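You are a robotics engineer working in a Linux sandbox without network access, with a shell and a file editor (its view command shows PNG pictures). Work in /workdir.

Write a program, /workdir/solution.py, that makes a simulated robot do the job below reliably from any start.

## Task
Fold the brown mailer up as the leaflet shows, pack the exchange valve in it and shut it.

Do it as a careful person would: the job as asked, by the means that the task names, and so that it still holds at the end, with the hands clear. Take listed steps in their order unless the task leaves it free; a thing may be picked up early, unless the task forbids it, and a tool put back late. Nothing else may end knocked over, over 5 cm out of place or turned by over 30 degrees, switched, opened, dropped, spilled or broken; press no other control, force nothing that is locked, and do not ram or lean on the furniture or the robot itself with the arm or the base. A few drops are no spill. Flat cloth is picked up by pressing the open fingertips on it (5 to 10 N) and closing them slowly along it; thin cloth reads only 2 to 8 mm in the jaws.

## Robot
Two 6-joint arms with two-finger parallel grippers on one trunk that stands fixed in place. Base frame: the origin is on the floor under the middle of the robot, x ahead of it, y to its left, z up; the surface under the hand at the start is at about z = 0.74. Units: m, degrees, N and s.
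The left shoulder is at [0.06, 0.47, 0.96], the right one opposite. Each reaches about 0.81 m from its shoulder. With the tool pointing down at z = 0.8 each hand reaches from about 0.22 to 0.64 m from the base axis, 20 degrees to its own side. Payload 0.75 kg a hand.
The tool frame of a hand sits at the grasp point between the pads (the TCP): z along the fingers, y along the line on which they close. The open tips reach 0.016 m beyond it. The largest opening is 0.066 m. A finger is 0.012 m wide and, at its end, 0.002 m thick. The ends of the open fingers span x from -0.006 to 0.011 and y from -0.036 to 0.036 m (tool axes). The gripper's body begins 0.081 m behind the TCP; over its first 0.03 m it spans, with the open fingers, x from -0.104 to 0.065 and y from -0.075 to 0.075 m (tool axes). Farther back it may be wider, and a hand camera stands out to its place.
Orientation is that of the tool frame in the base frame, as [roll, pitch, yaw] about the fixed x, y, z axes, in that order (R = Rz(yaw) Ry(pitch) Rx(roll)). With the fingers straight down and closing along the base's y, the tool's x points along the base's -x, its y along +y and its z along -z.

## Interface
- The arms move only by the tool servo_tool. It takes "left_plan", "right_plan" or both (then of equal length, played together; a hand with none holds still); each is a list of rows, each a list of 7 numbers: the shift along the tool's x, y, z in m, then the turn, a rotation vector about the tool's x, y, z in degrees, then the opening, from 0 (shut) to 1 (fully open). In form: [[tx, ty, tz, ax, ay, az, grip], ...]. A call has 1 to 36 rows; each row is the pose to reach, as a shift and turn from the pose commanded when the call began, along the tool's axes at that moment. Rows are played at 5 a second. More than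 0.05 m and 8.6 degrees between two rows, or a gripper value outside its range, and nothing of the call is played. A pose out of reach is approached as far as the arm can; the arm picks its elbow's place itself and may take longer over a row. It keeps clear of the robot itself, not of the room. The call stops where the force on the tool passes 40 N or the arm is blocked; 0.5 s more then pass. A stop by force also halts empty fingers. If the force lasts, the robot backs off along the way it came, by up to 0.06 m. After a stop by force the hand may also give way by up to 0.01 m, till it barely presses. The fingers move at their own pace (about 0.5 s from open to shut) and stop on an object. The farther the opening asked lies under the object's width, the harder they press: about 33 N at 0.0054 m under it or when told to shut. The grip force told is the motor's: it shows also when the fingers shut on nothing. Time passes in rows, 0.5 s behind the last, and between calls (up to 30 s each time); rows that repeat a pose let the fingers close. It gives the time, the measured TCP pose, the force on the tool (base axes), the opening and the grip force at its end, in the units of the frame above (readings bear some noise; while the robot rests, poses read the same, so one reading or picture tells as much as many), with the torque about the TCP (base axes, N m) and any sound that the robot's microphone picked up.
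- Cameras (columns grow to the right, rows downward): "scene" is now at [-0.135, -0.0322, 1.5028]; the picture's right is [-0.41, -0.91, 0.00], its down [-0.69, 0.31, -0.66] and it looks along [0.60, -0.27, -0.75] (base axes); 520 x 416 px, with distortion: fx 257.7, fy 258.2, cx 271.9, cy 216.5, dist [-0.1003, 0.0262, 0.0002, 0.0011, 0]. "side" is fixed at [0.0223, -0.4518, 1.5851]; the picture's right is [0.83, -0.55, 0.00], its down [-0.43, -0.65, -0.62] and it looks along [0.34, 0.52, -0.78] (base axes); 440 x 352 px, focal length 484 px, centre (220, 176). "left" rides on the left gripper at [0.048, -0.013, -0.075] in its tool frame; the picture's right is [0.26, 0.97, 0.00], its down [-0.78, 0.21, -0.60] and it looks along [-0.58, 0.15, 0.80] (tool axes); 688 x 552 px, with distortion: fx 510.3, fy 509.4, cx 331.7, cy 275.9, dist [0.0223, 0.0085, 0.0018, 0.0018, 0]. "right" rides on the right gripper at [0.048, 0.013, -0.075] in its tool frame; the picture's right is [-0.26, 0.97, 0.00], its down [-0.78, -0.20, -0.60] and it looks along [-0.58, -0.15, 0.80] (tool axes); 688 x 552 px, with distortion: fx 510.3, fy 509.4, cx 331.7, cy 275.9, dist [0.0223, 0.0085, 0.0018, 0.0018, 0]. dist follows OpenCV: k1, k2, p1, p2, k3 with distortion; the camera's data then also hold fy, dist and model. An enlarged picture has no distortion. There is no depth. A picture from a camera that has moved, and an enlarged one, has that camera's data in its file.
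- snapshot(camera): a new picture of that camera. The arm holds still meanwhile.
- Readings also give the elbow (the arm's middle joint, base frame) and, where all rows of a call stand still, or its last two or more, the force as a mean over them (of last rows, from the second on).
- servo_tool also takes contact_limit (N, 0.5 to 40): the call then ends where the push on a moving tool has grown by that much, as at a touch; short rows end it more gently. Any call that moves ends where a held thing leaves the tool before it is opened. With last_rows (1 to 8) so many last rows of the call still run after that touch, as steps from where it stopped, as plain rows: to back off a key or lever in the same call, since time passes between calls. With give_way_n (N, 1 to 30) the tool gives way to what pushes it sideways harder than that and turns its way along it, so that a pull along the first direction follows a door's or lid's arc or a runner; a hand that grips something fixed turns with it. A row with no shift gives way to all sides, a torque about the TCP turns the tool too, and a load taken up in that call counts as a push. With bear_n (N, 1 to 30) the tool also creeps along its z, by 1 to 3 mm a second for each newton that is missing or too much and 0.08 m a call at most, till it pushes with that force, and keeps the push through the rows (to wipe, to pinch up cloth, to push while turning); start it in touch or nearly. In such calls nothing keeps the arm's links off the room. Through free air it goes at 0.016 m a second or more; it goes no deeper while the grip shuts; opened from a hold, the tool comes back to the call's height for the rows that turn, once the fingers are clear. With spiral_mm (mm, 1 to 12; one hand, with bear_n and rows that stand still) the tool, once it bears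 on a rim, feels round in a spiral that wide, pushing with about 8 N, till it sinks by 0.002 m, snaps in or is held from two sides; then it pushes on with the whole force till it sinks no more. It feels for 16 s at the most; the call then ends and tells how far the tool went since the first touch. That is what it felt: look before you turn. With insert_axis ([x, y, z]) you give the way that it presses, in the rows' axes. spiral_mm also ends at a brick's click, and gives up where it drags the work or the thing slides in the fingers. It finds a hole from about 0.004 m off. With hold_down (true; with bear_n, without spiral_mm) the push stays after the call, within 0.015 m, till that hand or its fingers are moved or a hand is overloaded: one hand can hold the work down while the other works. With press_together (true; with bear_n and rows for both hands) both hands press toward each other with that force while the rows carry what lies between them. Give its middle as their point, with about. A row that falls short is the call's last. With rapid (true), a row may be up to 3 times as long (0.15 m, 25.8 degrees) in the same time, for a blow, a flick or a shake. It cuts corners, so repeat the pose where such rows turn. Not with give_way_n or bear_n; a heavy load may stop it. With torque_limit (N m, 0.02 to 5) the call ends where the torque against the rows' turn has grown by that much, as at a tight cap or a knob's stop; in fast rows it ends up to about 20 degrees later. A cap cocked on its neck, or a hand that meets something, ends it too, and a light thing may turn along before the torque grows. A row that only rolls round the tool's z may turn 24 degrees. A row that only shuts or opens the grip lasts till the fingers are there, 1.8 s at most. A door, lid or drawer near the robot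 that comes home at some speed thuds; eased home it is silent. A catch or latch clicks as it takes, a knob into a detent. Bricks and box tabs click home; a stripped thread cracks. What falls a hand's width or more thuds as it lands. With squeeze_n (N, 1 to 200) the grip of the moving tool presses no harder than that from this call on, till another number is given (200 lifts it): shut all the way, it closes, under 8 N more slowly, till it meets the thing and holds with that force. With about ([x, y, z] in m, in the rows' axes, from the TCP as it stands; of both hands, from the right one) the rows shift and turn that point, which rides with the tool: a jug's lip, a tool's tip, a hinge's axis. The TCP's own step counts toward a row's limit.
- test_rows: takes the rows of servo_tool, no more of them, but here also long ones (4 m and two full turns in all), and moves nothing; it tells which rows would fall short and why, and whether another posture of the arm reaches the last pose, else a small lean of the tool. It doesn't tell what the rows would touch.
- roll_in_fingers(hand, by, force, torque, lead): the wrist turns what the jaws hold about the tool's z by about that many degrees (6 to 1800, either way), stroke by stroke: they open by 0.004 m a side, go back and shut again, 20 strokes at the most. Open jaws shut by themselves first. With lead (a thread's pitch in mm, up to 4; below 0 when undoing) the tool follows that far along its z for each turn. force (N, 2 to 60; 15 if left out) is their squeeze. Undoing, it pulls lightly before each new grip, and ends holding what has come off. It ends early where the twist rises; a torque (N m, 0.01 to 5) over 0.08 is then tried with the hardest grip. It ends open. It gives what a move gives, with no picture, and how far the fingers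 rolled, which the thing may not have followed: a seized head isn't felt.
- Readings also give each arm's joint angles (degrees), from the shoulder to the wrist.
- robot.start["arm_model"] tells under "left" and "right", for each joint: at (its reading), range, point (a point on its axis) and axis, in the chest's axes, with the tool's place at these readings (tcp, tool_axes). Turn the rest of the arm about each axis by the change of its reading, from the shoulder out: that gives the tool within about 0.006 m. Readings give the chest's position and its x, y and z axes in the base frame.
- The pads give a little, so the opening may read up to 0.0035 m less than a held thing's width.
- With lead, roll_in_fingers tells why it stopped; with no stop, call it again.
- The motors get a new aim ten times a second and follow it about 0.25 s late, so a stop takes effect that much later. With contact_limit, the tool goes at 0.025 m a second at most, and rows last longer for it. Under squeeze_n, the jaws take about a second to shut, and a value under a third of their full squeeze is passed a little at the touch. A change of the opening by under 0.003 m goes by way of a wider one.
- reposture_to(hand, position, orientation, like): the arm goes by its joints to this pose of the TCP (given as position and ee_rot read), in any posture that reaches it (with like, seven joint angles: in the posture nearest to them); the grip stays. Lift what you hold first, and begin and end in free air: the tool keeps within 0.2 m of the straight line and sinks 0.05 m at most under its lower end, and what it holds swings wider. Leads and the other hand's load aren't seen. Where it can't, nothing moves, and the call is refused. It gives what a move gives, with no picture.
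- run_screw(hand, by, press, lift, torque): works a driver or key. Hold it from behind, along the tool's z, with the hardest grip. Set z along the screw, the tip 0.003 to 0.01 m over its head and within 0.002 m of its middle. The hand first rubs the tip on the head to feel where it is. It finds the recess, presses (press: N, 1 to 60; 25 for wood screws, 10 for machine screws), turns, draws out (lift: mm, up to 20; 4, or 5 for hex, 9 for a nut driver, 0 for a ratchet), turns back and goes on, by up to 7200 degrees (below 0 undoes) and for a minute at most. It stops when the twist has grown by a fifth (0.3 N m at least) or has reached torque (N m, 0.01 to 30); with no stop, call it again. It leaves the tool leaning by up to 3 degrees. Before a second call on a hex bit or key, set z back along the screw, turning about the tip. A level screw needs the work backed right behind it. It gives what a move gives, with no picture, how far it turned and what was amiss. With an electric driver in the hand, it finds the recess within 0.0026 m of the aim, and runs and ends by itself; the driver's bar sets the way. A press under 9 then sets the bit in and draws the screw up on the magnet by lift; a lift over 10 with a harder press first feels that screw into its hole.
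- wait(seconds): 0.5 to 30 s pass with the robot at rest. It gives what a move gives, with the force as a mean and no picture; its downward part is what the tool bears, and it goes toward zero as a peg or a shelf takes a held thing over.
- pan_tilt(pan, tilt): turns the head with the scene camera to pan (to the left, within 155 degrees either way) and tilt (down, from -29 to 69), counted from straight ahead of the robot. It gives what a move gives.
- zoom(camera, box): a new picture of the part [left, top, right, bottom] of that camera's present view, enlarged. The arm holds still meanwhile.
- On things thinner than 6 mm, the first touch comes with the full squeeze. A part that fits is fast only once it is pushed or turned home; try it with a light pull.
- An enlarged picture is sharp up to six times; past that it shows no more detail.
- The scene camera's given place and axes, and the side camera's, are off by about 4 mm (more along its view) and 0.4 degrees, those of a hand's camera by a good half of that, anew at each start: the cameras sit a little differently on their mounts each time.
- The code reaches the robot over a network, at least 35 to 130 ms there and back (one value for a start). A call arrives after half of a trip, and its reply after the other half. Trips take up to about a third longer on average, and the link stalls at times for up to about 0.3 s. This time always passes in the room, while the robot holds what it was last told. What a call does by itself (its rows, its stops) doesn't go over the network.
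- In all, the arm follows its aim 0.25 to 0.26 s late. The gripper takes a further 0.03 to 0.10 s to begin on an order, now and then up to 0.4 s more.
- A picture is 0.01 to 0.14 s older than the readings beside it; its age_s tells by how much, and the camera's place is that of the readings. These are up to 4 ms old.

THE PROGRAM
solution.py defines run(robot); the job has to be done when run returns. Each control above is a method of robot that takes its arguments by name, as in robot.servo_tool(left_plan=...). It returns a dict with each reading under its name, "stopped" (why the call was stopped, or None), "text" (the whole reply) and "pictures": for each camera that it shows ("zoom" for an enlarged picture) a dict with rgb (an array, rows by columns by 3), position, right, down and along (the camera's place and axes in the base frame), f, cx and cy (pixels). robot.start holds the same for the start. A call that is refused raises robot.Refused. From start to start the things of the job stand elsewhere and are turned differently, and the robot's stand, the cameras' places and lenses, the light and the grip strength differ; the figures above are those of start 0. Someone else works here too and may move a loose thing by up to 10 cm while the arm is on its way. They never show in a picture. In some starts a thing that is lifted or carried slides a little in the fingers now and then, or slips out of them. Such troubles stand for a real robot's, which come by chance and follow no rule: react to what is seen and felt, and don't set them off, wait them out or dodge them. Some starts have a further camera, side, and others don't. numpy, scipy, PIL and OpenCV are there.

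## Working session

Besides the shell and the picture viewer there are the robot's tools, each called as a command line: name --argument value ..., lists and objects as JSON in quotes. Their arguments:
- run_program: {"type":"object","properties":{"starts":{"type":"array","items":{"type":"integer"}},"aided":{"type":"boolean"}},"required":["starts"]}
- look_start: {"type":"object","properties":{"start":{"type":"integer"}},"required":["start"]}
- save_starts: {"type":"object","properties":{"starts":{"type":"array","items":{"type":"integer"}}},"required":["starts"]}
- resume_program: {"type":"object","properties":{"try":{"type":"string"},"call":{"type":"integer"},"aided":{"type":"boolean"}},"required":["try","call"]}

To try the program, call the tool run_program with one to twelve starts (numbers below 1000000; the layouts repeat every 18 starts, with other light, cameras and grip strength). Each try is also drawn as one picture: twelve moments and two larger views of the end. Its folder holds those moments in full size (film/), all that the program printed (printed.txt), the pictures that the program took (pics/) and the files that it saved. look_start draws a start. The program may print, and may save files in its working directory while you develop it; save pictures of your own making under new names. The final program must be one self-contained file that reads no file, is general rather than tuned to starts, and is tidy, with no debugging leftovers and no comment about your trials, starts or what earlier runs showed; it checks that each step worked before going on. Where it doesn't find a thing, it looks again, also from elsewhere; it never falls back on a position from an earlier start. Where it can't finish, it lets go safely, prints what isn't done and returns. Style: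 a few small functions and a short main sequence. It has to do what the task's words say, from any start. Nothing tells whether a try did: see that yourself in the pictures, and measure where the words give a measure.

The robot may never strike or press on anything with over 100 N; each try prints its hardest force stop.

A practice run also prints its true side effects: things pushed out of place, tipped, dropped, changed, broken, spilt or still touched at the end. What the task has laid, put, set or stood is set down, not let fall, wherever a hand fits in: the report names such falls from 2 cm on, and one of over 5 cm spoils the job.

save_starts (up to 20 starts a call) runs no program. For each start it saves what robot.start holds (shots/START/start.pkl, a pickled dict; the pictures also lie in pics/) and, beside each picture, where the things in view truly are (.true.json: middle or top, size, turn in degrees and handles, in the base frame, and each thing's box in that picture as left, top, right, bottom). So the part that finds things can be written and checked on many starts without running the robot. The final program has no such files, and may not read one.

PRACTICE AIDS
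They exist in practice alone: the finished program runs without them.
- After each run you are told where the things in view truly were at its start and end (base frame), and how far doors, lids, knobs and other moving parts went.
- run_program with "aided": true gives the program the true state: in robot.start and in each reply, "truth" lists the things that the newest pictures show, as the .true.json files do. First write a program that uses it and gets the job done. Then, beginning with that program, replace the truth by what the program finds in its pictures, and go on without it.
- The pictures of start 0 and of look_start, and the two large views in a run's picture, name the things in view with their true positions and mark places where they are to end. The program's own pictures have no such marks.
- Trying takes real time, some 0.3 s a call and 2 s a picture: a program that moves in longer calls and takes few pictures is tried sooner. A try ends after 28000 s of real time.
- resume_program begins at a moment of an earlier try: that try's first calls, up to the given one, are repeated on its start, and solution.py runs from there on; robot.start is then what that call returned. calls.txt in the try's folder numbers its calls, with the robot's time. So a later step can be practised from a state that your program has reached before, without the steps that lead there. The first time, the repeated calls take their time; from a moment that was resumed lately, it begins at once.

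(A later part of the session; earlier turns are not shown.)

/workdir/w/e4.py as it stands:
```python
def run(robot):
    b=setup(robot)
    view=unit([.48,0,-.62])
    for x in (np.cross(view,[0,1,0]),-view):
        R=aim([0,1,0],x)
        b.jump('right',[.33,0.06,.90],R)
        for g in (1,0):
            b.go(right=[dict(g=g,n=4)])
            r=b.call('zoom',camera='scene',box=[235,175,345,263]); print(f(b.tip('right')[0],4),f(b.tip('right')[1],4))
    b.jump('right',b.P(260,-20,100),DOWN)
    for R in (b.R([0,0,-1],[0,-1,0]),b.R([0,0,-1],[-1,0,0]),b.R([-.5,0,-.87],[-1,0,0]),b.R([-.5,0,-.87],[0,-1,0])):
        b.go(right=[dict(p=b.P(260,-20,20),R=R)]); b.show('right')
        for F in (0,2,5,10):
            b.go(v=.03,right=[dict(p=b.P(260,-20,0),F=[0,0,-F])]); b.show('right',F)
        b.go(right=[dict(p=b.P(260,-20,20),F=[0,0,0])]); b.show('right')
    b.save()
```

```bash
cd /workdir; cat p/b_sight.py; cat p/dev.py; cat mk; cat p/e4.py
```

```text
# ---------------------------------------------------------------- sight

SLAB_EDGE, SLAB_TOP = 180, 835      # the robot's own slab, which hides the near edge of the table
SLOTS = [np.array([(89.6, 19), (94, 19), (94, 43.6), (89.6, 43.6)]) * (x, y) for x in SIDES for y in SIDES]
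MAP_SIZE = 320


def panel_map():
    """The flat blank at two pixels to the mm: the number of the panel there, or -1."""
    numbers = np.full((4 * MAP_SIZE, 4 * MAP_SIZE), -1, np.int16)
    for number, outline in [(k, p[3]) for k, p in enumerate(PANELS.values())] + [(-1, slot) for slot in SLOTS]:
        cv2.fillPoly(numbers, [np.round(2 * (outline + MAP_SIZE)).astype(np.int32)], number)
    return numbers


PANEL_MAP = panel_map()


def panel_at(points):
    cell = np.clip(np.round(2 * (points[..., :2] + MAP_SIZE)), 0, 4 * MAP_SIZE - 1).astype(int)
    return PANEL_MAP[cell[..., 1], cell[..., 0]]


def rim():
    """Points along all edges: their panel, place, direction, outward direction and the crease they lie on."""
    names, rows = list(PANELS), []
    for own, loop in [(k, p[3]) for k, p in enumerate(PANELS.values())] + [(0, slot) for slot in SLOTS]:
        for a, b in zip(loop, np.roll(loop, -1, 0)):
            along, count = unit(b - a), round(np.linalg.norm(b - a) / 5)
            for p in a + (b - a) * (np.arange(count)[:, None] + .5) / count:
                out = along[::-1] * (1, -1)
                out *= 1 if panel_at(p - 1.5 * out) == own else -1
                other = panel_at(p + out)
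                joined = other >= 0 and PANELS[names[max(own, other)]][0] == names[min(own, other)]
                rows.append((own, p, along, out, max(own, other) if joined else 0))
    return [np.array(column) for column in zip(*rows)]


RIM_PANEL, RIM, RIM_ALONG, RIM_OUT, RIM_CREASE = rim()


class Picture:
    """A picture without distortion, and the pose of its camera in the base frame."""

    def __init__(self, data, correction=np.eye(4)):
        self.f, self.centre, rgb = data['f'], vec(data['cx'], data['cy']) - .5, np.asarray(data['rgb'])
        if 'dist' in data:
            lens = np.array([(self.f, 0, self.centre[0]), (0, self.f, self.centre[1]), (0, 0, 1)])
            rgb = cv2.undistort(rgb, lens + np.diag([0, data['fy'] - self.f, 0]), vec(*data['dist']), None, lens)
        axes = Rotation.from_matrix(np.column_stack([data['right'], data['down'], data['along']])).as_matrix()
        self.pose = pose(1000 * vec(*data['position']), axes) @ correction
        self.rgb = cv2.GaussianBlur(rgb.astype(np.float32), (0, 0), .7)
        red, _, blue = cv2.split(self.rgb)
        brown = np.clip(((red - blue) / (red + blue + 20) - .09) / .06, 0, 1)
        self.rgb /= np.median(red[(brown == 1) & (red > 70)]) if (brown * red).max() > 70 else 160
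        dark = cv2.morphologyEx((self.rgb[..., 0] < .27).astype(np.uint8), cv2.MORPH_OPEN, np.ones((7, 7)))
        clear = 1 - cv2.dilate(dark, np.ones((7, 7)))
        self.layers = np.dstack([self.rgb[..., 0], self.rgb[..., 2], brown, clear]).astype(np.float32)

    def pixels(self, points, camera):
        local = (points - camera[:3, 3]) @ camera[:3, :3]
        return self.centre + self.f * local[..., :2] / np.maximum(local[..., 2:], 1)

    def from_above(self, image, grid):
        """Samples one of the picture's layers at a grid of points in the base frame."""
        return cv2.remap(image, self.pixels(grid, self.pose).astype(np.float32), None, cv2.INTER_LINEAR)


class Outline:
    """Those of the mailer's edges that a camera would see."""

    def __init__(self, picture, camera, box, angles):
        self.picture, self.chosen = picture, slice(None)
        frames = self.frames(box, angles)
        back = np.linalg.inv(frames)
        eyes = back[:, :3] @ camera[:, 3]
        self.flat = np.c_[RIM, CARD * (eyes[RIM_PANEL, 2] > CARD / 2), np.ones(len(RIM))]
        points = self.points(frames)
        rays = (points @ back[:, :3, :3].transpose(0, 2, 1)) + back[:, None, :3, 3] - eyes[:, None]
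        part = (CARD / 2 - eyes[:, None, 2]) / (rays[..., 2] + 1e-9)
        number = np.arange(len(PANELS))[:, None]
        hidden = (panel_at(eyes[:, None] + part[..., None] * rays) == number) & (part > 0) & (part < .997)
        eye = camera[:3, 3]
        behind_slab = (eye + (points - eye) * ((SLAB_TOP - eye[2]) / (points[:, 2:] - eye[2])))[:, 0] < SLAB_EDGE + 8
        bent = np.array([abs(angles.get(name, 0)) > 35 or name == 'bottom' for name in PANELS])
        self.at = picture.pixels(points, camera)
        along, out = (picture.pixels(points + (frames[RIM_PANEL, :3, :2] @ way[..., None])[..., 0], camera) - self.at
                      for way in (RIM_ALONG, RIM_OUT))
        normal = along[:, ::-1] * (1, -1) / (np.linalg.norm(along, axis=1, keepdims=True) + 1e-9)
        normal *= np.sign((normal * out).sum(1, keepdims=True))
        self.chosen = (~(hidden & (number != RIM_PANEL)).any(0) & bent[RIM_CREASE]
                       & ~(behind_slab & (points[:, 2] < SLAB_TOP))
                       & (self.at > 3).all(1) & (self.at < vec(*picture.rgb.shape[1::-1]) - 4).all(1))
        self.at, self.normal = self.at[self.chosen], normal[self.chosen]

    @staticmethod
    def frames(box, angles):
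        return box @ np.array([folded(name, angles) for name in PANELS])

    def points(self, frames):
        return (frames[RIM_PANEL[self.chosen], :3] @ self.flat[self.chosen, :, None])[..., 0]

    def moved(self, camera, box, angles):
        """How many pixels each point moves outward when the model changes to this."""
        return ((self.picture.pixels(self.points(self.frames(box, angles)), camera) - self.at) * self.normal).sum(1)

    def search(self, reach):
        """Looks across each edge for the rim of brown card: how far out it is, how plain, and if the view is clear."""
        if not len(self.at):
            return np.zeros((3, 0))
        step = max(.5, reach / 16)
        offsets = np.arange(-round(reach / step) - 3, round(reach / step) + 4) * step
        line = cv2.remap(self.picture.layers, (self.at[:, None] + self.normal[:, None] * offsets[:, None])
                         .astype(np.float32), None, cv2.INTER_LINEAR)
        inside, outside = (line[:, 1:-5] + line[:, :-6]) / 2, (line[:, 5:-1] + line[:, 6:]) / 2
        clear = inside[..., 3] * outside[..., 3]
        strength = np.linalg.norm((inside - outside)[..., :2], axis=2) * inside[..., 2] * clear
        if reach > 10:
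            strength = (inside[..., 2] - outside[..., 2]).clip(0) * clear
        offsets = offsets[3:-3]
        best = (strength * np.exp(-(offsets / reach) ** 2)).argmax(1)[:, None]
        peak = np.take_along_axis(strength, best, 1)
        near = (strength - .6 * peak).clip(0) * (np.abs(offsets - offsets[best]) <= 3 * step) + 1e-12
        return near @ offsets / near.sum(1), peak[:, 0], clear[:, len(offsets) // 2]

    def support(self, reach=2):
        """For each point, from -1 (no edge is there) to 1 (one is); 0 where the robot is in the way."""
        _, strength, clear = self.search(reach)
        return np.clip(np.log((strength + .01) / .11), -1, 1) * clear


def fit(pictures, model, spread, reaches, x=None):
    """Changes the numbers x until the model's edges lie on those in the pictures.

    model(x) gives (camera, box, angles) for each picture; spread tells how far each number may be from zero.
    """
    x = np.zeros(len(spread)) if x is None else x
    for reach in reaches:
        outlines = [Outline(picture, *view) for picture, view in zip(pictures, model(x))]
        gap, strength, _ = np.hstack([outline.search(reach) for outline in outlines])
        slopes = np.column_stack([np.hstack([outline.moved(*view) for outline, view in zip(outlines, model(x + d))])
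                                  for d in .1 * np.eye(len(x))]) / .1
        noise, change = max(.6, reach / 5), np.zeros(len(x))
        for _ in range(4):
            weight = np.clip(strength / .25, 0, 1) ** 2 / (noise ** 2 + (gap - slopes @ change) ** 2) / 4
            change = np.linalg.solve(slopes.T * weight @ slopes + np.diag(spread ** -2),
                                     slopes.T * weight @ gap - x / spread ** 2)
        x = x + change
    return x


def agreement(pictures, views):
    """The share of the model's edges in clear view that the pictures show."""
    support = np.hstack([Outline(picture, *view).support() for picture, view in zip(pictures, views)])
    return (support > 0).sum() / max(100, (support != 0).sum())


def grid(frame, size, step, height):
    """Rows of points on a level square round a frame's origin."""
    x, y = np.meshgrid(*[np.arange(-round(size / step), round(size / step) + 1) * step] * 2)
    return carry(frame, np.dstack([x, y, np.full(x.shape, height)]))


def match(picture, image, pattern, near, reach, step, height, yaws):
    """Where a pattern, seen from above, fits a layer of the picture best; and how well, up to 1."""
    best = (-np.inf, None)
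    for yaw in yaws:
        frame = place(*near, yaw)
        points = grid(frame, reach + step * (len(pattern) // 2), step, height)
        scores = cv2.matchTemplate(picture.from_above(image, points), pattern.astype(np.float32), cv2.TM_CCORR)
        _, score, _, at = cv2.minMaxLoc(scores)
        if score > best[0]:
            best = score, frame @ pose((*(vec(*at) - len(scores) // 2) * step, 0))
    return best[1], best[0] / pattern.clip(0).sum()


def search_blank(picture):
    flat = (panel_at(grid(np.eye(4), 306, 6, 0)) >= 0).astype(np.uint8)
    pattern = 2.0 * flat - cv2.dilate(flat, np.ones((7, 7)))
    return match(picture, picture.layers[..., 2].copy(), pattern, (340, 80), 300, 6, CARD, range(-150, -29, 3))


def shifted(box, x):
    return box @ pose((x[0], x[1], 0), rz(x[2]))


def score(pictures, box, angles, reach=2):
    return sum(Outline(picture, picture.pose, box, angles).support(reach).sum() for picture in pictures)


def scan(pictures, box, angles, name, span):
    """The angle of one crease, within a span round the present one, at which the pictures show most edges."""
    step = 2 if name in ('back', 'lid') else 3
    tried = [a for a in angles[name] + step * np.arange(-(span // step), span // step + 1) if -15 < a < 135]
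    return max(tried, key=lambda a: score(pictures, box, {**angles, name: a}, 3) - .08 * abs(a - angles[name]))


def refine(pictures, box, angles, loose, reaches):
    """Fits the mailer's place and its creases; those named in loose may change more than the others."""
    names = list(PANELS)[1:]

    def state(x):
        return shifted(box, x), {name: angles[name] + change for name, change in zip(names, x[3:])}

    spread = vec(20, 20, 10, *[8 if name in loose else 1.5 for name in names])
    return state(fit(pictures, lambda x: [(p.pose, *state(x)) for p in pictures], spread, reaches))


def track(pictures, box, angles, guesses):
    """Follows the mailer from how it last was; each guess tells how some creases may have changed since."""
    found = []
    for guess in guesses:
        now = {**angles, **guess}
        here = shifted(box, fit(pictures, lambda x: [(p.pose, shifted(box, x), now) for p in pictures],
                                vec(20, 20, 10), (20, 12, 8, 5, 3)))
        for name in [*guess, *guess]:
            now[name] = scan(pictures, here, now, name, 18)
        found.append(refine(pictures, here, now, guess, (8, 6, 4, 3, 2, 2)))
    return max(found, key=lambda state: score(pictures, *state))


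# ---- dev only
def f(v,n=0):
    v=np.round(np.array(v,float),n); return (v.astype(int) if n==0 else v).tolist()
TN={'front':'front wall','back':'back wall','lid':'lid','flap':'tuck flap'}
for s_ in SIDES:
    for k_,n_ in (('front ear','front ear'),('back ear','back ear'),('outer','outer wall'),('top','wall top'),('inner','inner wall'),('wing','lid wing')): TN[k_,s_]=NAME[s_]+' '+n_
SHORT={k:(k if isinstance(k,str) else NAME[k[1]][0].upper()+''.join(w[0] for w in k[0].split())) for k in TN}
_call=Cell.call
def call_(self,control,**a):
    r=_call(self,control,**a); self.n=getattr(self,'n',0)+1
    if 'truth' in r:
        self.truth={**getattr(self,'truth',{}),**{t['name'].replace('brown mailer ',''):t for t in r['truth']}}; self.seen={t['name'].replace('brown mailer ','') for t in r['truth']}
    for l in r.get('text','').split('\n'):
        if l.startswith('sound') or 'short' in l or 'click' in l: print('   [%s]'%l[:150])
    STATES[self.n]=pickle.dumps(({s:vars(a) for s,a in self.arms.items()},{k:v for k,v in vars(self).items() if k not in('robot','reading','arms')}))
    STATES[self.n,'r']={k:v for k,v in r.items() if k not in('pictures','truth','text')}
    pickle.dump(STATES,open('states.pkl','wb'))
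    return r
Cell.call=call_
import pickle,base64
STATES={}; LAST={}
def restore(robot):
    c=Cell(robot); arms,rest=pickle.loads(base64.b64decode(RESUME))
    for s in SIDES: vars(c.arms[s]).update(arms[s])
    vars(c).update(rest); return c
def true_state(c):
    t=c.truth; m=t['brown mailer']; yaw=m['yaw']
    if 'left outer wall' in c.seen and 'right outer wall' in c.seen:
        d=np.subtract(t['right outer wall']['centre'],t['left outer wall']['centre']); y=np.degrees(np.arctan2(d[1],d[0]))
        if abs(y-yaw)<1.5: yaw=y
    return (1000*m['centre'][0],1000*m['centre'][1],yaw),{k:t[n]['now'] for k,n in TN.items() if n in t}
def tell(c,tag='',hands=()):
    p,a=true_state(c); m=c.truth['brown mailer']
    s='%d %s box %s%s %s'%(c.n,tag,f(p,1),' tilt%s z%s'%(m['tilt'],m['centre'][2]) if m['tilt'] else '',' '.join('%s%s%d'%(SHORT[k],'=' if TN[k] in c.seen else '~',round(v)) for k,v in a.items() if abs(v)>1.5 and (not tag or abs(v-LAST.get(k,-99))>1.4 or tag in('resumed','end'))))
    LAST.update({k:v for k,v in a.items() if abs(v-LAST.get(k,-99))>1.4})
    for h in hands: s+=' |%s err%s F%s w%.1f'%(NAME[h][0],f(c.tips(h)[:3,3]-c.aim(h)[:3,3]),f(c.box[:3,:3].T@c.reading[NAME[h]+'_force']),c.width(h))
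    print(s)
def peek(c,box=(165,120,375,288)):
    c.call('zoom',camera='scene',box=list(box))
def look(c,tag='',**need):
    peek(c); p,c.angles=true_state(c); c.box=place(*p); tell(c,tag)
    v=c.truth['exchange valve']; c.valve=place(1000*v['centre'][0],1000*v['centre'][1],v['yaw'])
    for k,a in c.angles.items():
        if a<need.get(SHORT[k],-99): raise SystemExit('failed '+SHORT[k])
def setup(robot):
    if robot.start['time_s']>1:
        c=restore(robot); look(c,'resumed'); return c
    c=Cell(robot)
    c.arms[LEFT].offset=vec(1.71,0.28,-0.08,-6.26,-3.85,-1.5); c.arms[LEFT].shift=vec(-14.01,-5.67,2.06)
    c.arms[RIGHT].offset=vec(0.3,0.24,-0.29,-0.82,0.33,-1.06); c.arms[RIGHT].shift=vec(.62,.66,.66)
    for s in SIDES: c.jump(s,place(340,0,-90)@pose((s*250,0,170),tool(s,25)))
    c.call('pan_tilt',pan=0,tilt=52)
    look(c,'start')
    return c
def trace(c,ways,every=2,speed=150,hands=None):
    rows={s:c.steps(s,w,speed) for s,w in ways.items()}; n=max(map(len,rows.values()))
    for i in range(0,n,every):
        c.move({s:[dict(T=T,grip=g,force=F,speed=1e4) for T,g,F in (r+r[-1:]*n)[i:min(n,i+every)]] for s,r in rows.items()})
        tell(c,'r%d'%(i+every),hands or list(ways))
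def close_up(c,side,point,size=60):
    pic=c.call('snapshot',camera=NAME[side])['pictures'][NAME[side]]
    a=c.arms[side]; T=a.true_pose(a.read(c.reading)); L=carry(np.linalg.inv(T),carry(c.box,point))-vec(48,13*side,-91)
    r,d,al=vec(-.26*side,.97,0),vec(-.78,-.2*side,-.6),vec(-.58,-.15*side,.8)
    u,v=pic['cx']+pic['f']*(L@r)/(L@al),pic['cy']+pic['f']*(L@d)/(L@al); u=np.clip(u,size,688-size); v=np.clip(v,size,552-size)
    c.call('zoom',camera=NAME[side],box=[int(u-size),int(v-size*.8),int(u+size),int(v+size*.8)])

def fine(c,s,tag=''):
    a=true_state(c)[1]; T=folded(('inner',s),a); p=carry(T,(s*222.3,0,1.5))
    print('   %d %s o%.1f t%.1f i%.1f sum%.1f tab x%.2f z%.2f w%.1f gf%.0f tips%s F%s %s'%(c.n,tag,a['outer',s],a['top',s],a['inner',s],a['outer',s]+a['top',s]+a['inner',s],s*p[0],p[2],c.width(s),c.reading[NAME[s]+'_finger_force'],f(c.tips(s)[:3,3],1),f(c.box[:3,:3].T@c.reading[NAME[s]+'_force']),'' if TN['inner',s] in c.seen else 'UNSEEN'))
#!/bin/bash
# mk file.py [run call]
cd /workdir; cat p/a_base.py $(ls p/b_*.py 2>/dev/null) p/dev.py p/c_steps.py "$1" > solution.py
if [ -n "$2" ]; then python -c "
import pickle,base64,glob
d=glob.glob('runs/%03d_*'%int('$2'))[0]; print('RESUME=',base64.b64encode(pickle.load(open(d+'/states.pkl','rb'))[$3]))" >> solution.py; fi
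python -m py_compile solution.py
def run(robot):
    c=setup(robot)
    set_valve_aside(c); look(c,'aside')
    drag(c,place(320,0,-90)); look(c,'dragged')
    raise_wing(c); look(c,'wing',Lw=8)
    fold_back(c); look(c,'back',back=70)
    raise_front(c); look(c,'pried',front=5)
    fold_front(c); look(c,'front',front=70)
    for s in SIDES:
        hold_down(c,-s); fold_ears(c,s); let_go(c,-s); look(c,'ears')
    for s in SIDES:
        hold_down(c,-s); square_walls(c,s); fold_side(c,s); let_go(c,-s); look(c,'side')
    pack(c); look(c,'packed')
    for s in SIDES:
        take_flap(c,-s)
        if s==LEFT: fold_flap(c,-s)
        fold_wing(c,s); leave_flap(c,-s); look(c,'flap')
    shut(c); look(c,'shut'); c.call('wait',seconds=20); look(c,'end')
```

```bash
cd /workdir; cat p/c_steps.py
```

```text
# ---------------------------------------------------------------- moves

FREE = dict(force=(0, 0, 0), rows=2)


def corner(R, grip=0, toward=(0, 0, -1)):
    """From the middle of the fingertips to the lowest inner corner of the finger that lies that way."""
    y = R[:, 1] * np.sign(R[:, 1] @ toward + 1e-9)
    return y * grip / 2 + R[:, 0] * (2.5 + 6 * np.clip(-10 * R[2, 0], -1, 1))


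def rest_place(side):
    return vec(side * 290, -15, 200)


def enter(c, side, R, flip=False):
    """Takes up an orientation out at the side, where the hand has room to swing."""
    c.jump(side, c.box @ pose(rest_place(side), R), flip)


def park(c, *sides):
    c.move({s: [dict(p=rest_place(s))] for s in sides}, speed=190)


def press(c, spots, force):
    """Puts shut fingertips on the card and presses; spots gives (x, y, orientation) for each hand."""
    ways = {}
    for s, (x, y, R) in spots.items():
        enter(c, s, R)
        p = vec(x, y, CARD + 2 * abs(R[2, 1])) - corner(R)
        ways[s] = [dict(p=p + (s * 40, 0, 120), grip=0), dict(p=p + (0, 0, 10)), dict(p=p, speed=30),
                   dict(force=(0, 0, -force), rows=3)]
    c.move(ways)


def let_go(c, *sides):
    c.move({s: [FREE, dict(by=vec(0, 0, 10), speed=50), dict(by=vec(s * 40, 0, 110)), dict(p=rest_place(s), speed=190)]
            for s in sides})


def slide(c, goal, forces):
    """Both hands move on as they are, and take the blank along."""
    step = np.linalg.inv(c.box) @ goal
    ways = {}
    for s in SIDES:
        T = step @ c.aim(s)
        rub = -.4 * forces[s][2] * unit(T[:3, 3] - c.aim(s)[:3, 3])
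        ways[s] = [dict(force=forces[s] + rub, rows=3), dict(T=T, rows=20), dict(force=forces[s], rows=2)]
    c.move(ways, speed=190)
    c.box = goal


def drag(c, goal):
    """Slides the blank over the table with a fingertip on each outer side wall."""
    press(c, {s: (s * 128, 0, tool(s, 25)) for s in SIDES}, 6)
    slide(c, goal, {s: (0, 0, -6) for s in SIDES})
    let_go(c, *SIDES)


def pry(c, side, panel, spot, inward, R, push, upto):
    """Lifts a flat panel by friction: a fingertip pushes on its cut edge and swings up round the crease.

    The other hand is pressing the blank down and takes up most of the push.
    """
    inward, spot = unit(inward), vec(*spot, 0)
    off = corner(R, 40, -inward)
    start = spot - 5 * inward - off
    c.move({side: [dict(p=start + (0, 0, 110), R=R, grip=40), dict(p=start + (0, 0, 8)),
                   dict(p=start, speed=20), dict(force=(0, 0, -5), rows=2)]})
    table = vec(0, 0, c.tips(side)[2, 3] + off[2])
    c.table = table[2]
    hold = c.box[:3, :3].T @ c.arms[-side].force
    c.move({side: [dict(p=start + table, force=4 * inward - (0, 0, 5), rows=2), dict(p=spot + table - off, rows=3),
                   dict(force=push * inward - (0, 0, 5), rows=4)],
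            -side: [dict(rows=5), dict(force=hold - .6 * push * inward, rows=4)]})
    tell(c,'push %.1f'%table[2],SIDES)
    _, away, at, outline = PANELS[panel]
    peak = 2 * np.ptp(outline @ away[::-1]) / (spot[:2] @ away - at)
    way = [dict(force=push * inward, rows=2)]
    for a in range(3, upto + 1, 3):
        T = folded(panel, {**c.angles, panel: a})
        lift = peak * np.interp(a, (0, 15, 25, 45), (.3, 1, 1, .55))
        way.append(dict(p=carry(T, spot) + table - off, force=T[:3, :3] @ (push * inward + (0, 0, lift))))
    c.move({side: way}); tell(c,'pried',SIDES)
    c.move({-side: [dict(force=hold, rows=2)], side: [FREE]})


def scoop(side, lean, back=0):
    """Closing along X with the camera to the back, leaned so that the outer finger is a ramp."""
    return ry(side * lean) @ tool(side, 0, back, 90)


def wing_grasp(back, wing, depth=111):
    T = folded(('wing', LEFT), {'back': back, ('wing', LEFT): wing})
    return T @ pose((-depth, 190, CARD / 2), rx(-90) @ tool(LEFT, 78))


def raise_wing(c):
    press(c, {RIGHT: (-5, 185, tool(RIGHT, 35, -15, 0))}, 15)
    enter(c, LEFT, scoop(LEFT, 35), flip=True)
    pry(c, LEFT, ('wing', LEFT), (-136, 188), (1, 0, 0), scoop(LEFT, 35), 13, 39)
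    c.call('wait', seconds=2)
    c.move({LEFT: [FREE, dict(by=vec(-25, 0, 0)), dict(by=vec(-30, 0, 100)), dict(p=rest_place(LEFT))]})
    let_go(c, RIGHT)


def fold_back(c):
    press(c, {RIGHT: (-30, -12, tool(RIGHT, 25, -3, 15))}, 15)
    T = wing_grasp(0, 36)
    R = T[:3, :3]
    under = vec(-112, 190, 1) - corner(R, 30)
    enter(c, LEFT, R, flip=True)
    c.move({LEFT: [dict(p=under + (-45, 0, 70), grip=30), dict(p=under + (-40, 0, 8)), dict(p=under + (-35, 0, 0), speed=30),
                   dict(p=under, speed=50), dict(T=T, grip=0, rows=5), dict(rows=2)]})
    tell(c,'pinch',SIDES)

    def at(a, lift, down):
        return dict(T=wing_grasp(a, np.interp(a, (10, 45, 90, 145), (36, 3, 0, -18))), force=rx(a) @ (0, -down, lift))

    c.move({LEFT: [at(a, np.interp(a, (0, 15, 25, 45), (.5, 3, 3, 1.6)), -1) for a in range(3, 82, 3)]}); tell(c,'80',SIDES)
    slide(c, place(420, 0, -90), {LEFT: (0, -1.5, 0), RIGHT: (0, 0, -6)}); tell(c,'slid',SIDES)
    c.move({LEFT: [at(81, 1.5, 4)]})
    let_go(c, RIGHT)
    c.move({LEFT: [at(a, 1.5, np.interp(a, (95, 152), (5, 2))) for a in range(84, 153, 4)]}); tell(c,'over',[LEFT])
    c.call('wait', seconds=8)
    c.move({LEFT: [at(a, 0, 3) for a in range(148, 87, -6)] + [at(85, 0, 0), dict(grip=40, rows=3), dict(by=vec(-70, 0, 0))]}); tell(c,'off',[LEFT])
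    park(c, LEFT)


def tipped(angle):
    """The blank tipped up about its back crease."""
    R = rx(-angle)
    return pose((0, 59, 0) - R @ (0, 59, 0), R)


def raise_front(c):
    hold = wing_grasp(c.angles['back'], 5)
    enter(c, LEFT, hold[:3, :3], flip=True)
    c.move({LEFT: [dict(p=hold[:3, 3] - (70, 0, 0), grip=45), dict(T=hold, speed=80), dict(grip=0, rows=6), dict(rows=2)]
            + [dict(T=tipped(a) @ hold) for a in range(3, 31, 3)]}); tell(c,'tipped',[LEFT])

    def at(tip, a, down=0):
        T = tipped(tip) @ folded('front', {'front': a}) @ pose((40, -84, CARD / 2), rx(90) @ tool(RIGHT))
        return dict(T=T, force=(0, 0, -down))

    T = at(15, 21)['T']
    enter(c, RIGHT, T[:3, :3])
    c.move({RIGHT: [dict(p=T[:3, 3] + (190, 25, 80), grip=JAWS), dict(p=T[:3, 3] + (140, 12, 8)), dict(T=T), dict(grip=0, rows=6), dict(rows=2)]})
    tell(c,'both',SIDES)
    c.move({RIGHT: [at(15 - k, 21 + 3 * k, 3) for k in range(1, 16)],
             LEFT: [dict(T=wing_grasp(c.angles['back'] - 30 + 2.8 * k, 5)) for k in range(1, 16)]})
    c.move({LEFT: [dict(T=wing_grasp(86, 5)), dict(grip=45, rows=3), dict(by=vec(-70, 0, 0)), dict(p=rest_place(LEFT))]})
    c.move({RIGHT: [at(0, a, 3) for a in range(69, 109, 3)]})
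    c.call('wait', seconds=2)
    c.move({RIGHT: [at(0, a, 1) for a in range(100, 59, -5)] + [dict(grip=25, force=(0, 0, 0), rows=3), dict(by=vec(0, -22, 40)),
                    dict(by=vec(60, 0, 80)), dict(p=rest_place(RIGHT))]})


def fold_front(c):
    press(c, {RIGHT: (105, 18, tool(RIGHT, 38, 0))}, 12)
    R = tool(LEFT, 10, -20)
    enter(c, LEFT, R)

    def at(a, push=0):
        T = folded('front', {'front': a})
        return dict(p=carry(T, (35, -104, 0)) - corner(R, 25, (0, -1, 0)), force=T[:3, 2] * push)

    first = at(30)['p']
    c.move({LEFT: [dict(p=(-120, -130, 150), grip=25), dict(p=first + (0, 0, 60)), dict(p=first, speed=80)]
            + [at(a, 3.5 * (a > 45)) for a in range(35, 144, 6)]}); tell(c,'over',SIDES)
    c.call('wait', seconds=8)
    c.move({LEFT: [at(a) for a in range(130, 69, -15)]
            + [dict(by=vec(0, -10, 45)), dict(p=(-150, -110, 150)), dict(p=rest_place(LEFT))]})
    let_go(c, RIGHT)


def fold_ears(c, s):
    for wall, y, R, upto in (('back', 92, tool(s, 58), 140), ('front', -90, tool(s, 20, 0, 45), 150)):
        ear = (wall + ' ear', s)

        def at(a, push=0):
            T = folded(ear, {**c.angles, ear: a})
            swing = np.interp(a, (30, 140), (0, -35 * s * (wall == 'back')))
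            return dict(p=carry(T, (s * 134, y, -6)), R=rz(swing) @ R, force=T[:3, 2] * push)

        enter(c, s, R, flip=wall == 'back')
        first = at(-15)['p']
        c.move({s: [dict(p=first + (s * 60, 0, 70 if wall == 'back' else 110), grip=0), dict(p=first + (s * 25, 0, 15)),
                    dict(p=first)] + [at(a, 1.5) for a in range(0, upto + 1, 10)]}, speed=100)
        tell(c,wall,[s]); c.call('wait', seconds=6)
        c.move({s: [at(a) for a in range(upto - 15, 59, -15)] + [dict(by=vec(s * 50, 0, 60)), dict(p=rest_place(s))]})


def hold_down(c, side):
    press(c, {side: (side * 22, -20, tool(side, 32, 0, 70))}, 22)


def square_walls(c, s):
    R = tool(s, 35)
    enter(c, s, R)
    c.move({s: [dict(p=(s * 175, 115, 135), grip=0), dict(p=(s * 118, 115, 125)), dict(p=(s * 118, 53, 125), speed=60), dict(rows=3),
                dict(p=(s * 118, 80, 125), speed=30), dict(p=(s * 175, 80, 135)), dict(p=(s * 140, -100, 90)), dict(p=(s * 80, -100, 42)),
                dict(p=(s * 80, -61, 42), speed=60), dict(rows=3), dict(p=(s * 80, -75, 42), speed=30), dict(p=(s * 140, -85, 90)), dict(p=rest_place(s))]})


def fold_side(c, s):
    inner, top, outer = ('inner', s), ('top', s), ('outer', s)

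    def hand(lean):
        return ry(s * lean) @ tool(s, 0, np.interp(lean, (5, 45), (12, 0)), 90)

    enter(c, s, hand(45), flip=True)
    pry(c, s, inner, (s * 219, 0), (-s, 0, 0), hand(45), 13, 48)
    c.move({s: [FREE, dict(by=vec(s * 45, 0, 5))]})
    tell(c,'free')

    def at(o, m, r, lean, push=0, gap=None):
        T = folded(inner, {outer: o, top: m / 2, inner: m / 2})
        p, R = carry(T, (s * (163 + r), -30, 0)), hand(lean)
        grip = 0 if gap is None else (99.8 + gap - s * p[0]) / np.cos(np.radians(lean))
        return dict(p=p - corner(R, grip, (-s, 0, 0)), R=R, grip=grip, force=T[:3, 2] * push)

    way = [dict(p=(s * 235, -30, 8), grip=0, R=hand(50)), dict(p=(s * 208, -30, 7), speed=40)]
    way += [at(o, 30, np.interp(o, (0, 45), (48, 38)), 50, 1.5) for o in range(6, 91, 6)]
    c.move({s: way}); tell(c,'outer up',[s])
    roll(c,s)


def roll(c, s):
    def hand(lean):
        return ry(s * lean) @ tool(s, 0, np.interp(lean, (5, 45), (12, 0)), 90)

    def at(outer, top, inner, r, lean=50, push=0, gap=None, drag=0):
        T = folded(('inner', s), {('outer', s): outer, ('top', s): top, ('inner', s): inner})
        p, R = carry(T, (s * (163 + r), -30, 0)), hand(lean)
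        grip = 0 if gap is None else min(JAWS, (gap + max(0, 99.8 - s * p[0])) / np.cos(np.radians(lean)))
        return dict(p=p - corner(R, grip, (-s, 0, 0)), R=R, grip=grip, force=T[:3, :3] @ (s * drag, 0, push))

    c.move({s: [{**at(90, 8, 10, 12), 'speed': 60}] + [at(90, t, 14, 12, push=9) for t in range(16, 89, 8)]}); tell(c,'arc',[s])
    c.move({s: [dict(force=(-s * 4, 0, -22), rows=3), dict(rows=2)]}); tell(c,'bar',[s])
    c.call('wait', seconds=6); tell(c,'bar',[s])
    c.move({s: [dict(force=(0, 0, 0), rows=3), dict(by=vec(0, 0, 15), speed=60), dict(p=(s * 165, -30, 85), speed=80)]}); tell(c,'off',[s])
    way = [{**at(40, 45, 8, 35, 45, gap=32), 'rows': 4}]
    way += [at(o, t, 10, 35, 42, 1.5, gap) for o, t, gap in ((55, 48, 30), (70, 52, 25), (82, 58, 16), (90, 66, 7))]
    c.move({s: way}); tell(c,'up',[s])
    way = []
    for m in range(85, 176, 9):
        top = np.interp(m, (76, 100, 155, 178), (66, 86, 86, 68))
        way.append(at(90, top, m - top, np.interp(m, (105, 150), (35, 45)), np.interp(m, (76, 130), (38, 0)), 3,
                      np.interp(m, (76, 110), (7, 0))))
    c.move({s: way + [dict(grip=0, by=vec(s * 2, 0, 1), rows=4), dict(rows=8)]}); fine(c,s,'pinch')
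    c.move({s: [dict(rows=3), dict(force=(0, 0, -18), rows=3), dict(by=vec(0, 0, -7), speed=10), dict(rows=3)]}, squeeze_n=14); fine(c,s,'slid')
    c.move({s: [dict(force=(0, 0, 0), rows=3), dict(grip=20, rows=3), dict(rows=2)]}, squeeze_n=200); fine(c,s,'open')
    R = hand(45)
    p = vec(s * 89, -10, 62) - corner(R, 0, (-s, 0, 0))
    c.move({s: [dict(by=vec(0, 0, 70), speed=100), dict(p=p + (0, 0, 20), R=R, grip=0), dict(p=p, speed=40), dict(force=(0, 0, -25), rows=4), dict(rows=10)]}); fine(c,s,'pressed')
    let_go(c, s); fine(c,s,'off')


def over_valve(where, height):
    """The right hand's pose for gripping the valve's middle; where is the valve's pose in the box frame."""
    yaw = (np.degrees(np.arctan2(where[1, 0], where[0, 0])) + 90) % 180 - 90
    return pose((where[0, 3], where[1, 3], height), rz(yaw) @ tool(RIGHT))


def set_valve_aside(c):
    here, there = np.linalg.inv(c.box) @ c.valve, np.linalg.inv(c.box) @ place(580, -275, -90)
    c.jump(RIGHT, c.box @ over_valve(here, 130))
    c.move({RIGHT: [dict(grip=JAWS), dict(T=over_valve(here, 12), speed=100), dict(rows=2), dict(grip=0), dict(rows=3)]}); tell(c,'grip',[RIGHT])
    c.move({RIGHT: [dict(T=over_valve(here, 28), force=(0, 0, 3), speed=50), dict(T=over_valve(there, 28)),
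                    dict(T=over_valve(there, 12), force=(0, 0, 0), speed=30), dict(rows=2)]}); tell(c,'set',[RIGHT])
    c.move({RIGHT: [dict(grip=JAWS, rows=4), dict(by=vec(0, 0, 130))]})
    c.jump(RIGHT, c.box @ pose(rest_place(RIGHT), tool(RIGHT, 25)))


def on_flap(c, s, angle, down=0):
    T = folded('flap', {**c.angles, 'flap': angle}) @ pose((s * 52, 253, CARD / 2), rx(-90) @ tool(s, 58))
    return dict(T=T, force=(0, 0, -down))


def take_flap(c, s):
    T = on_flap(c, s, c.angles['flap'])['T']
    enter(c, s, T[:3, :3], flip=True)
    c.move({s: [dict(T=T @ pose((0, 0, -70)), grip=50), dict(T=T, speed=80), dict(grip=0, rows=6), dict(rows=2),
                on_flap(c, s, c.angles['flap'], 7)]}); tell(c,'flap held',[s])


def leave_flap(c, s):
    c.move({s: [FREE, dict(grip=25, rows=3), dict(T=c.aim(s) @ pose((0, 0, -70))), dict(p=rest_place(s))]})


def fold_flap(c, s):
    c.move({s: [on_flap(c, s, a, np.interp(a, (0, 100), (8, 5))) for a in range(5, 101, 5)]}); tell(c,'100',[s])
    c.call('wait', seconds=3)
    c.move({s: [on_flap(c, s, a, 5) for a in range(94, 53, -5)]})
    c.angles['flap'] = 54


def fold_wing(c, s):
    wing = ('wing', s)

    def held(a):
        return folded(wing, {**c.angles, wing: a}) @ pose((s * 111, 190, CARD / 2), rx(-90) @ tool(s, 78))

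    def squeezed(a, push=0):
        p = carry(folded(wing, {wing: a}), (s * 124, 183, 0))
        grip = p[2] + np.interp(a, (100, 130), (14, -2))
        T = folded('lid', c.angles) @ pose(p - (0, 0, grip / 2), rx(-90) @ tool(s, 78))
        return dict(T=T, grip=grip, force=(-s * push * np.sin(np.radians(a)), 0, 0))

    T = held(c.angles[wing])
    enter(c, s, T[:3, :3], flip=True)
    c.move({s: [dict(T=T @ pose((0, 0, -70)), grip=50), dict(T=T, speed=80), dict(grip=0, rows=6), dict(rows=2)]}); tell(c,'wing held',SIDES)
    if s == LEFT:
        slide(c, place(400, 0, -90), {s: (0, 0, 0), -s: (0, 0, -3)}); tell(c,'slid',SIDES)
    c.move({s: [dict(T=held(a)) for a in range(5, 106, 5)]}); tell(c,'105',SIDES)
    c.call('wait', seconds=3)
    c.move({s: [dict(T=held(a)) for a in range(99, 53, -5)] + [dict(grip=25, rows=3), dict(T=held(54) @ pose((0, 0, -45)))]})
    c.move({s: [{**squeezed(54), 'by': vec(s * 45, 0, 0)}] + [squeezed(a, 5) for a in range(52, 153, 5)],
            -s: [dict(rows=12), dict(force=(s * 3, 0, -7), rows=5)]}, speed=100); tell(c,'155',SIDES)
    c.call('wait', seconds=7); tell(c,'155',SIDES)
    c.move({s: [squeezed(a) for a in range(140, 109, -15)] + [{**squeezed(90), 'grip': JAWS, 'by': vec(0, -6, 0), 'rows': 3},
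                dict(by=vec(s * 70, 0, 0)), dict(p=rest_place(s))], -s: [dict(force=(0, 0, -5), rows=3)]})


def pack(c):
    lean = pose(R=rx(13))
    here = np.linalg.inv(c.box) @ c.valve
    yaw = np.degrees(np.arctan2(here[1, 0], here[0, 0]))
    along = pose((here[0, 3], here[1, 3], 0), rz((yaw + 90) % 180 - 90))

    def at(frame, y, z):
        return frame @ pose((0, y, z + 23), rx(13)) @ pose((0, 0, -11), tool(RIGHT))

    c.jump(RIGHT, c.box @ at(along, -25, 120))
    c.move({RIGHT: [dict(grip=JAWS), dict(T=at(along, 0, 0), speed=100), dict(rows=2), dict(grip=0), dict(rows=3)]}); tell(c,'grip',[RIGHT])
    inside = np.eye(4)
    c.move({RIGHT: [dict(T=at(along, 0, 15), force=(0, 0, 3), speed=50), dict(T=at(inside, -22, 15), by=vec(280, 0, 0)),
                    dict(by=vec(0, 0, 65)), dict(T=at(inside, -22, 80)), dict(T=at(inside, -22, 35), speed=80),
                    dict(T=at(inside, 6, 12), speed=60), dict(T=at(inside, 6, 3), force=(0, 0, 0), speed=20), dict(rows=2)]}); tell(c,'set',[RIGHT])
    c.move({RIGHT: [dict(grip=46, rows=4), dict(T=at(inside, -2, 40), speed=60), dict(T=at(inside, -35, 80)), dict(p=rest_place(RIGHT))]})


def shut(c):
    def at(lid, flap, push=0):
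        back = np.interp(lid, (0, 4, 30, 60), (c.angles['back'], 91, 90, 86))
        T = folded('flap', {'back': back, 'lid': lid, 'flap': flap})
        R = tool(LEFT, 12, np.interp(lid, (0, 55), (-22, -42)))
        return dict(p=carry(T, (30, 258, -1)), R=R, force=T[:3, :3] @ (0, np.interp(lid, (4, 20), (0, 2.5)), push))

    stop = rz(28) @ tool(RIGHT, 52)
    behind = carry(folded('back', c.angles), (55, 90, -6))
    enter(c, RIGHT, stop)
    enter(c, LEFT, at(0, 0)['R'])
    first = at(0, c.angles['flap'] - 5)['p']
    c.move({RIGHT: [dict(p=behind + (130, 40, 40), grip=0), dict(p=behind + (0, 15, 0)), dict(p=behind, speed=30)],
            LEFT: [dict(p=first + (-150, 0, 60), grip=0), dict(p=first + (0, 8, 20)), dict(p=first, speed=60)]}); tell(c,'ready',SIDES)
    way = [at(4, 58, 2), at(7, 72, 3), at(10, 88, 5)] + [at(a, np.interp(a, (10, 30, 60, 70, 82), (88, 98, 106, 106, 97)), 5) for a in range(14, 83, 4)]
    trace(c, {LEFT: way, RIGHT: [dict(rows=14), dict(force=(0, -3, 0), rows=6)]}, 3, speed=100)
    c.call('wait', seconds=3); tell(c,'in',[LEFT])
    c.move({LEFT: [dict(force=(0, 0, -2), rows=3), dict(by=vec(0, -18, 10), speed=30)], RIGHT: [FREE]}); tell(c,'let',[LEFT])
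    c.move({LEFT: [dict(by=vec(0, 0, 45)), dict(p=(0, -35, 120), R=tool(LEFT, 12, -35)), dict(p=(0, -40, 61), speed=50), dict(force=(0, 0, -3), rows=3), dict(rows=5)]}); tell(c,'pressed',[LEFT])
    c.move({LEFT: [FREE, dict(by=vec(0, 0, 60)), dict(p=rest_place(LEFT))],
            RIGHT: [dict(by=vec(0, 15, 0), speed=50), dict(by=vec(130, 25, 40)), dict(p=rest_place(RIGHT))]})
```

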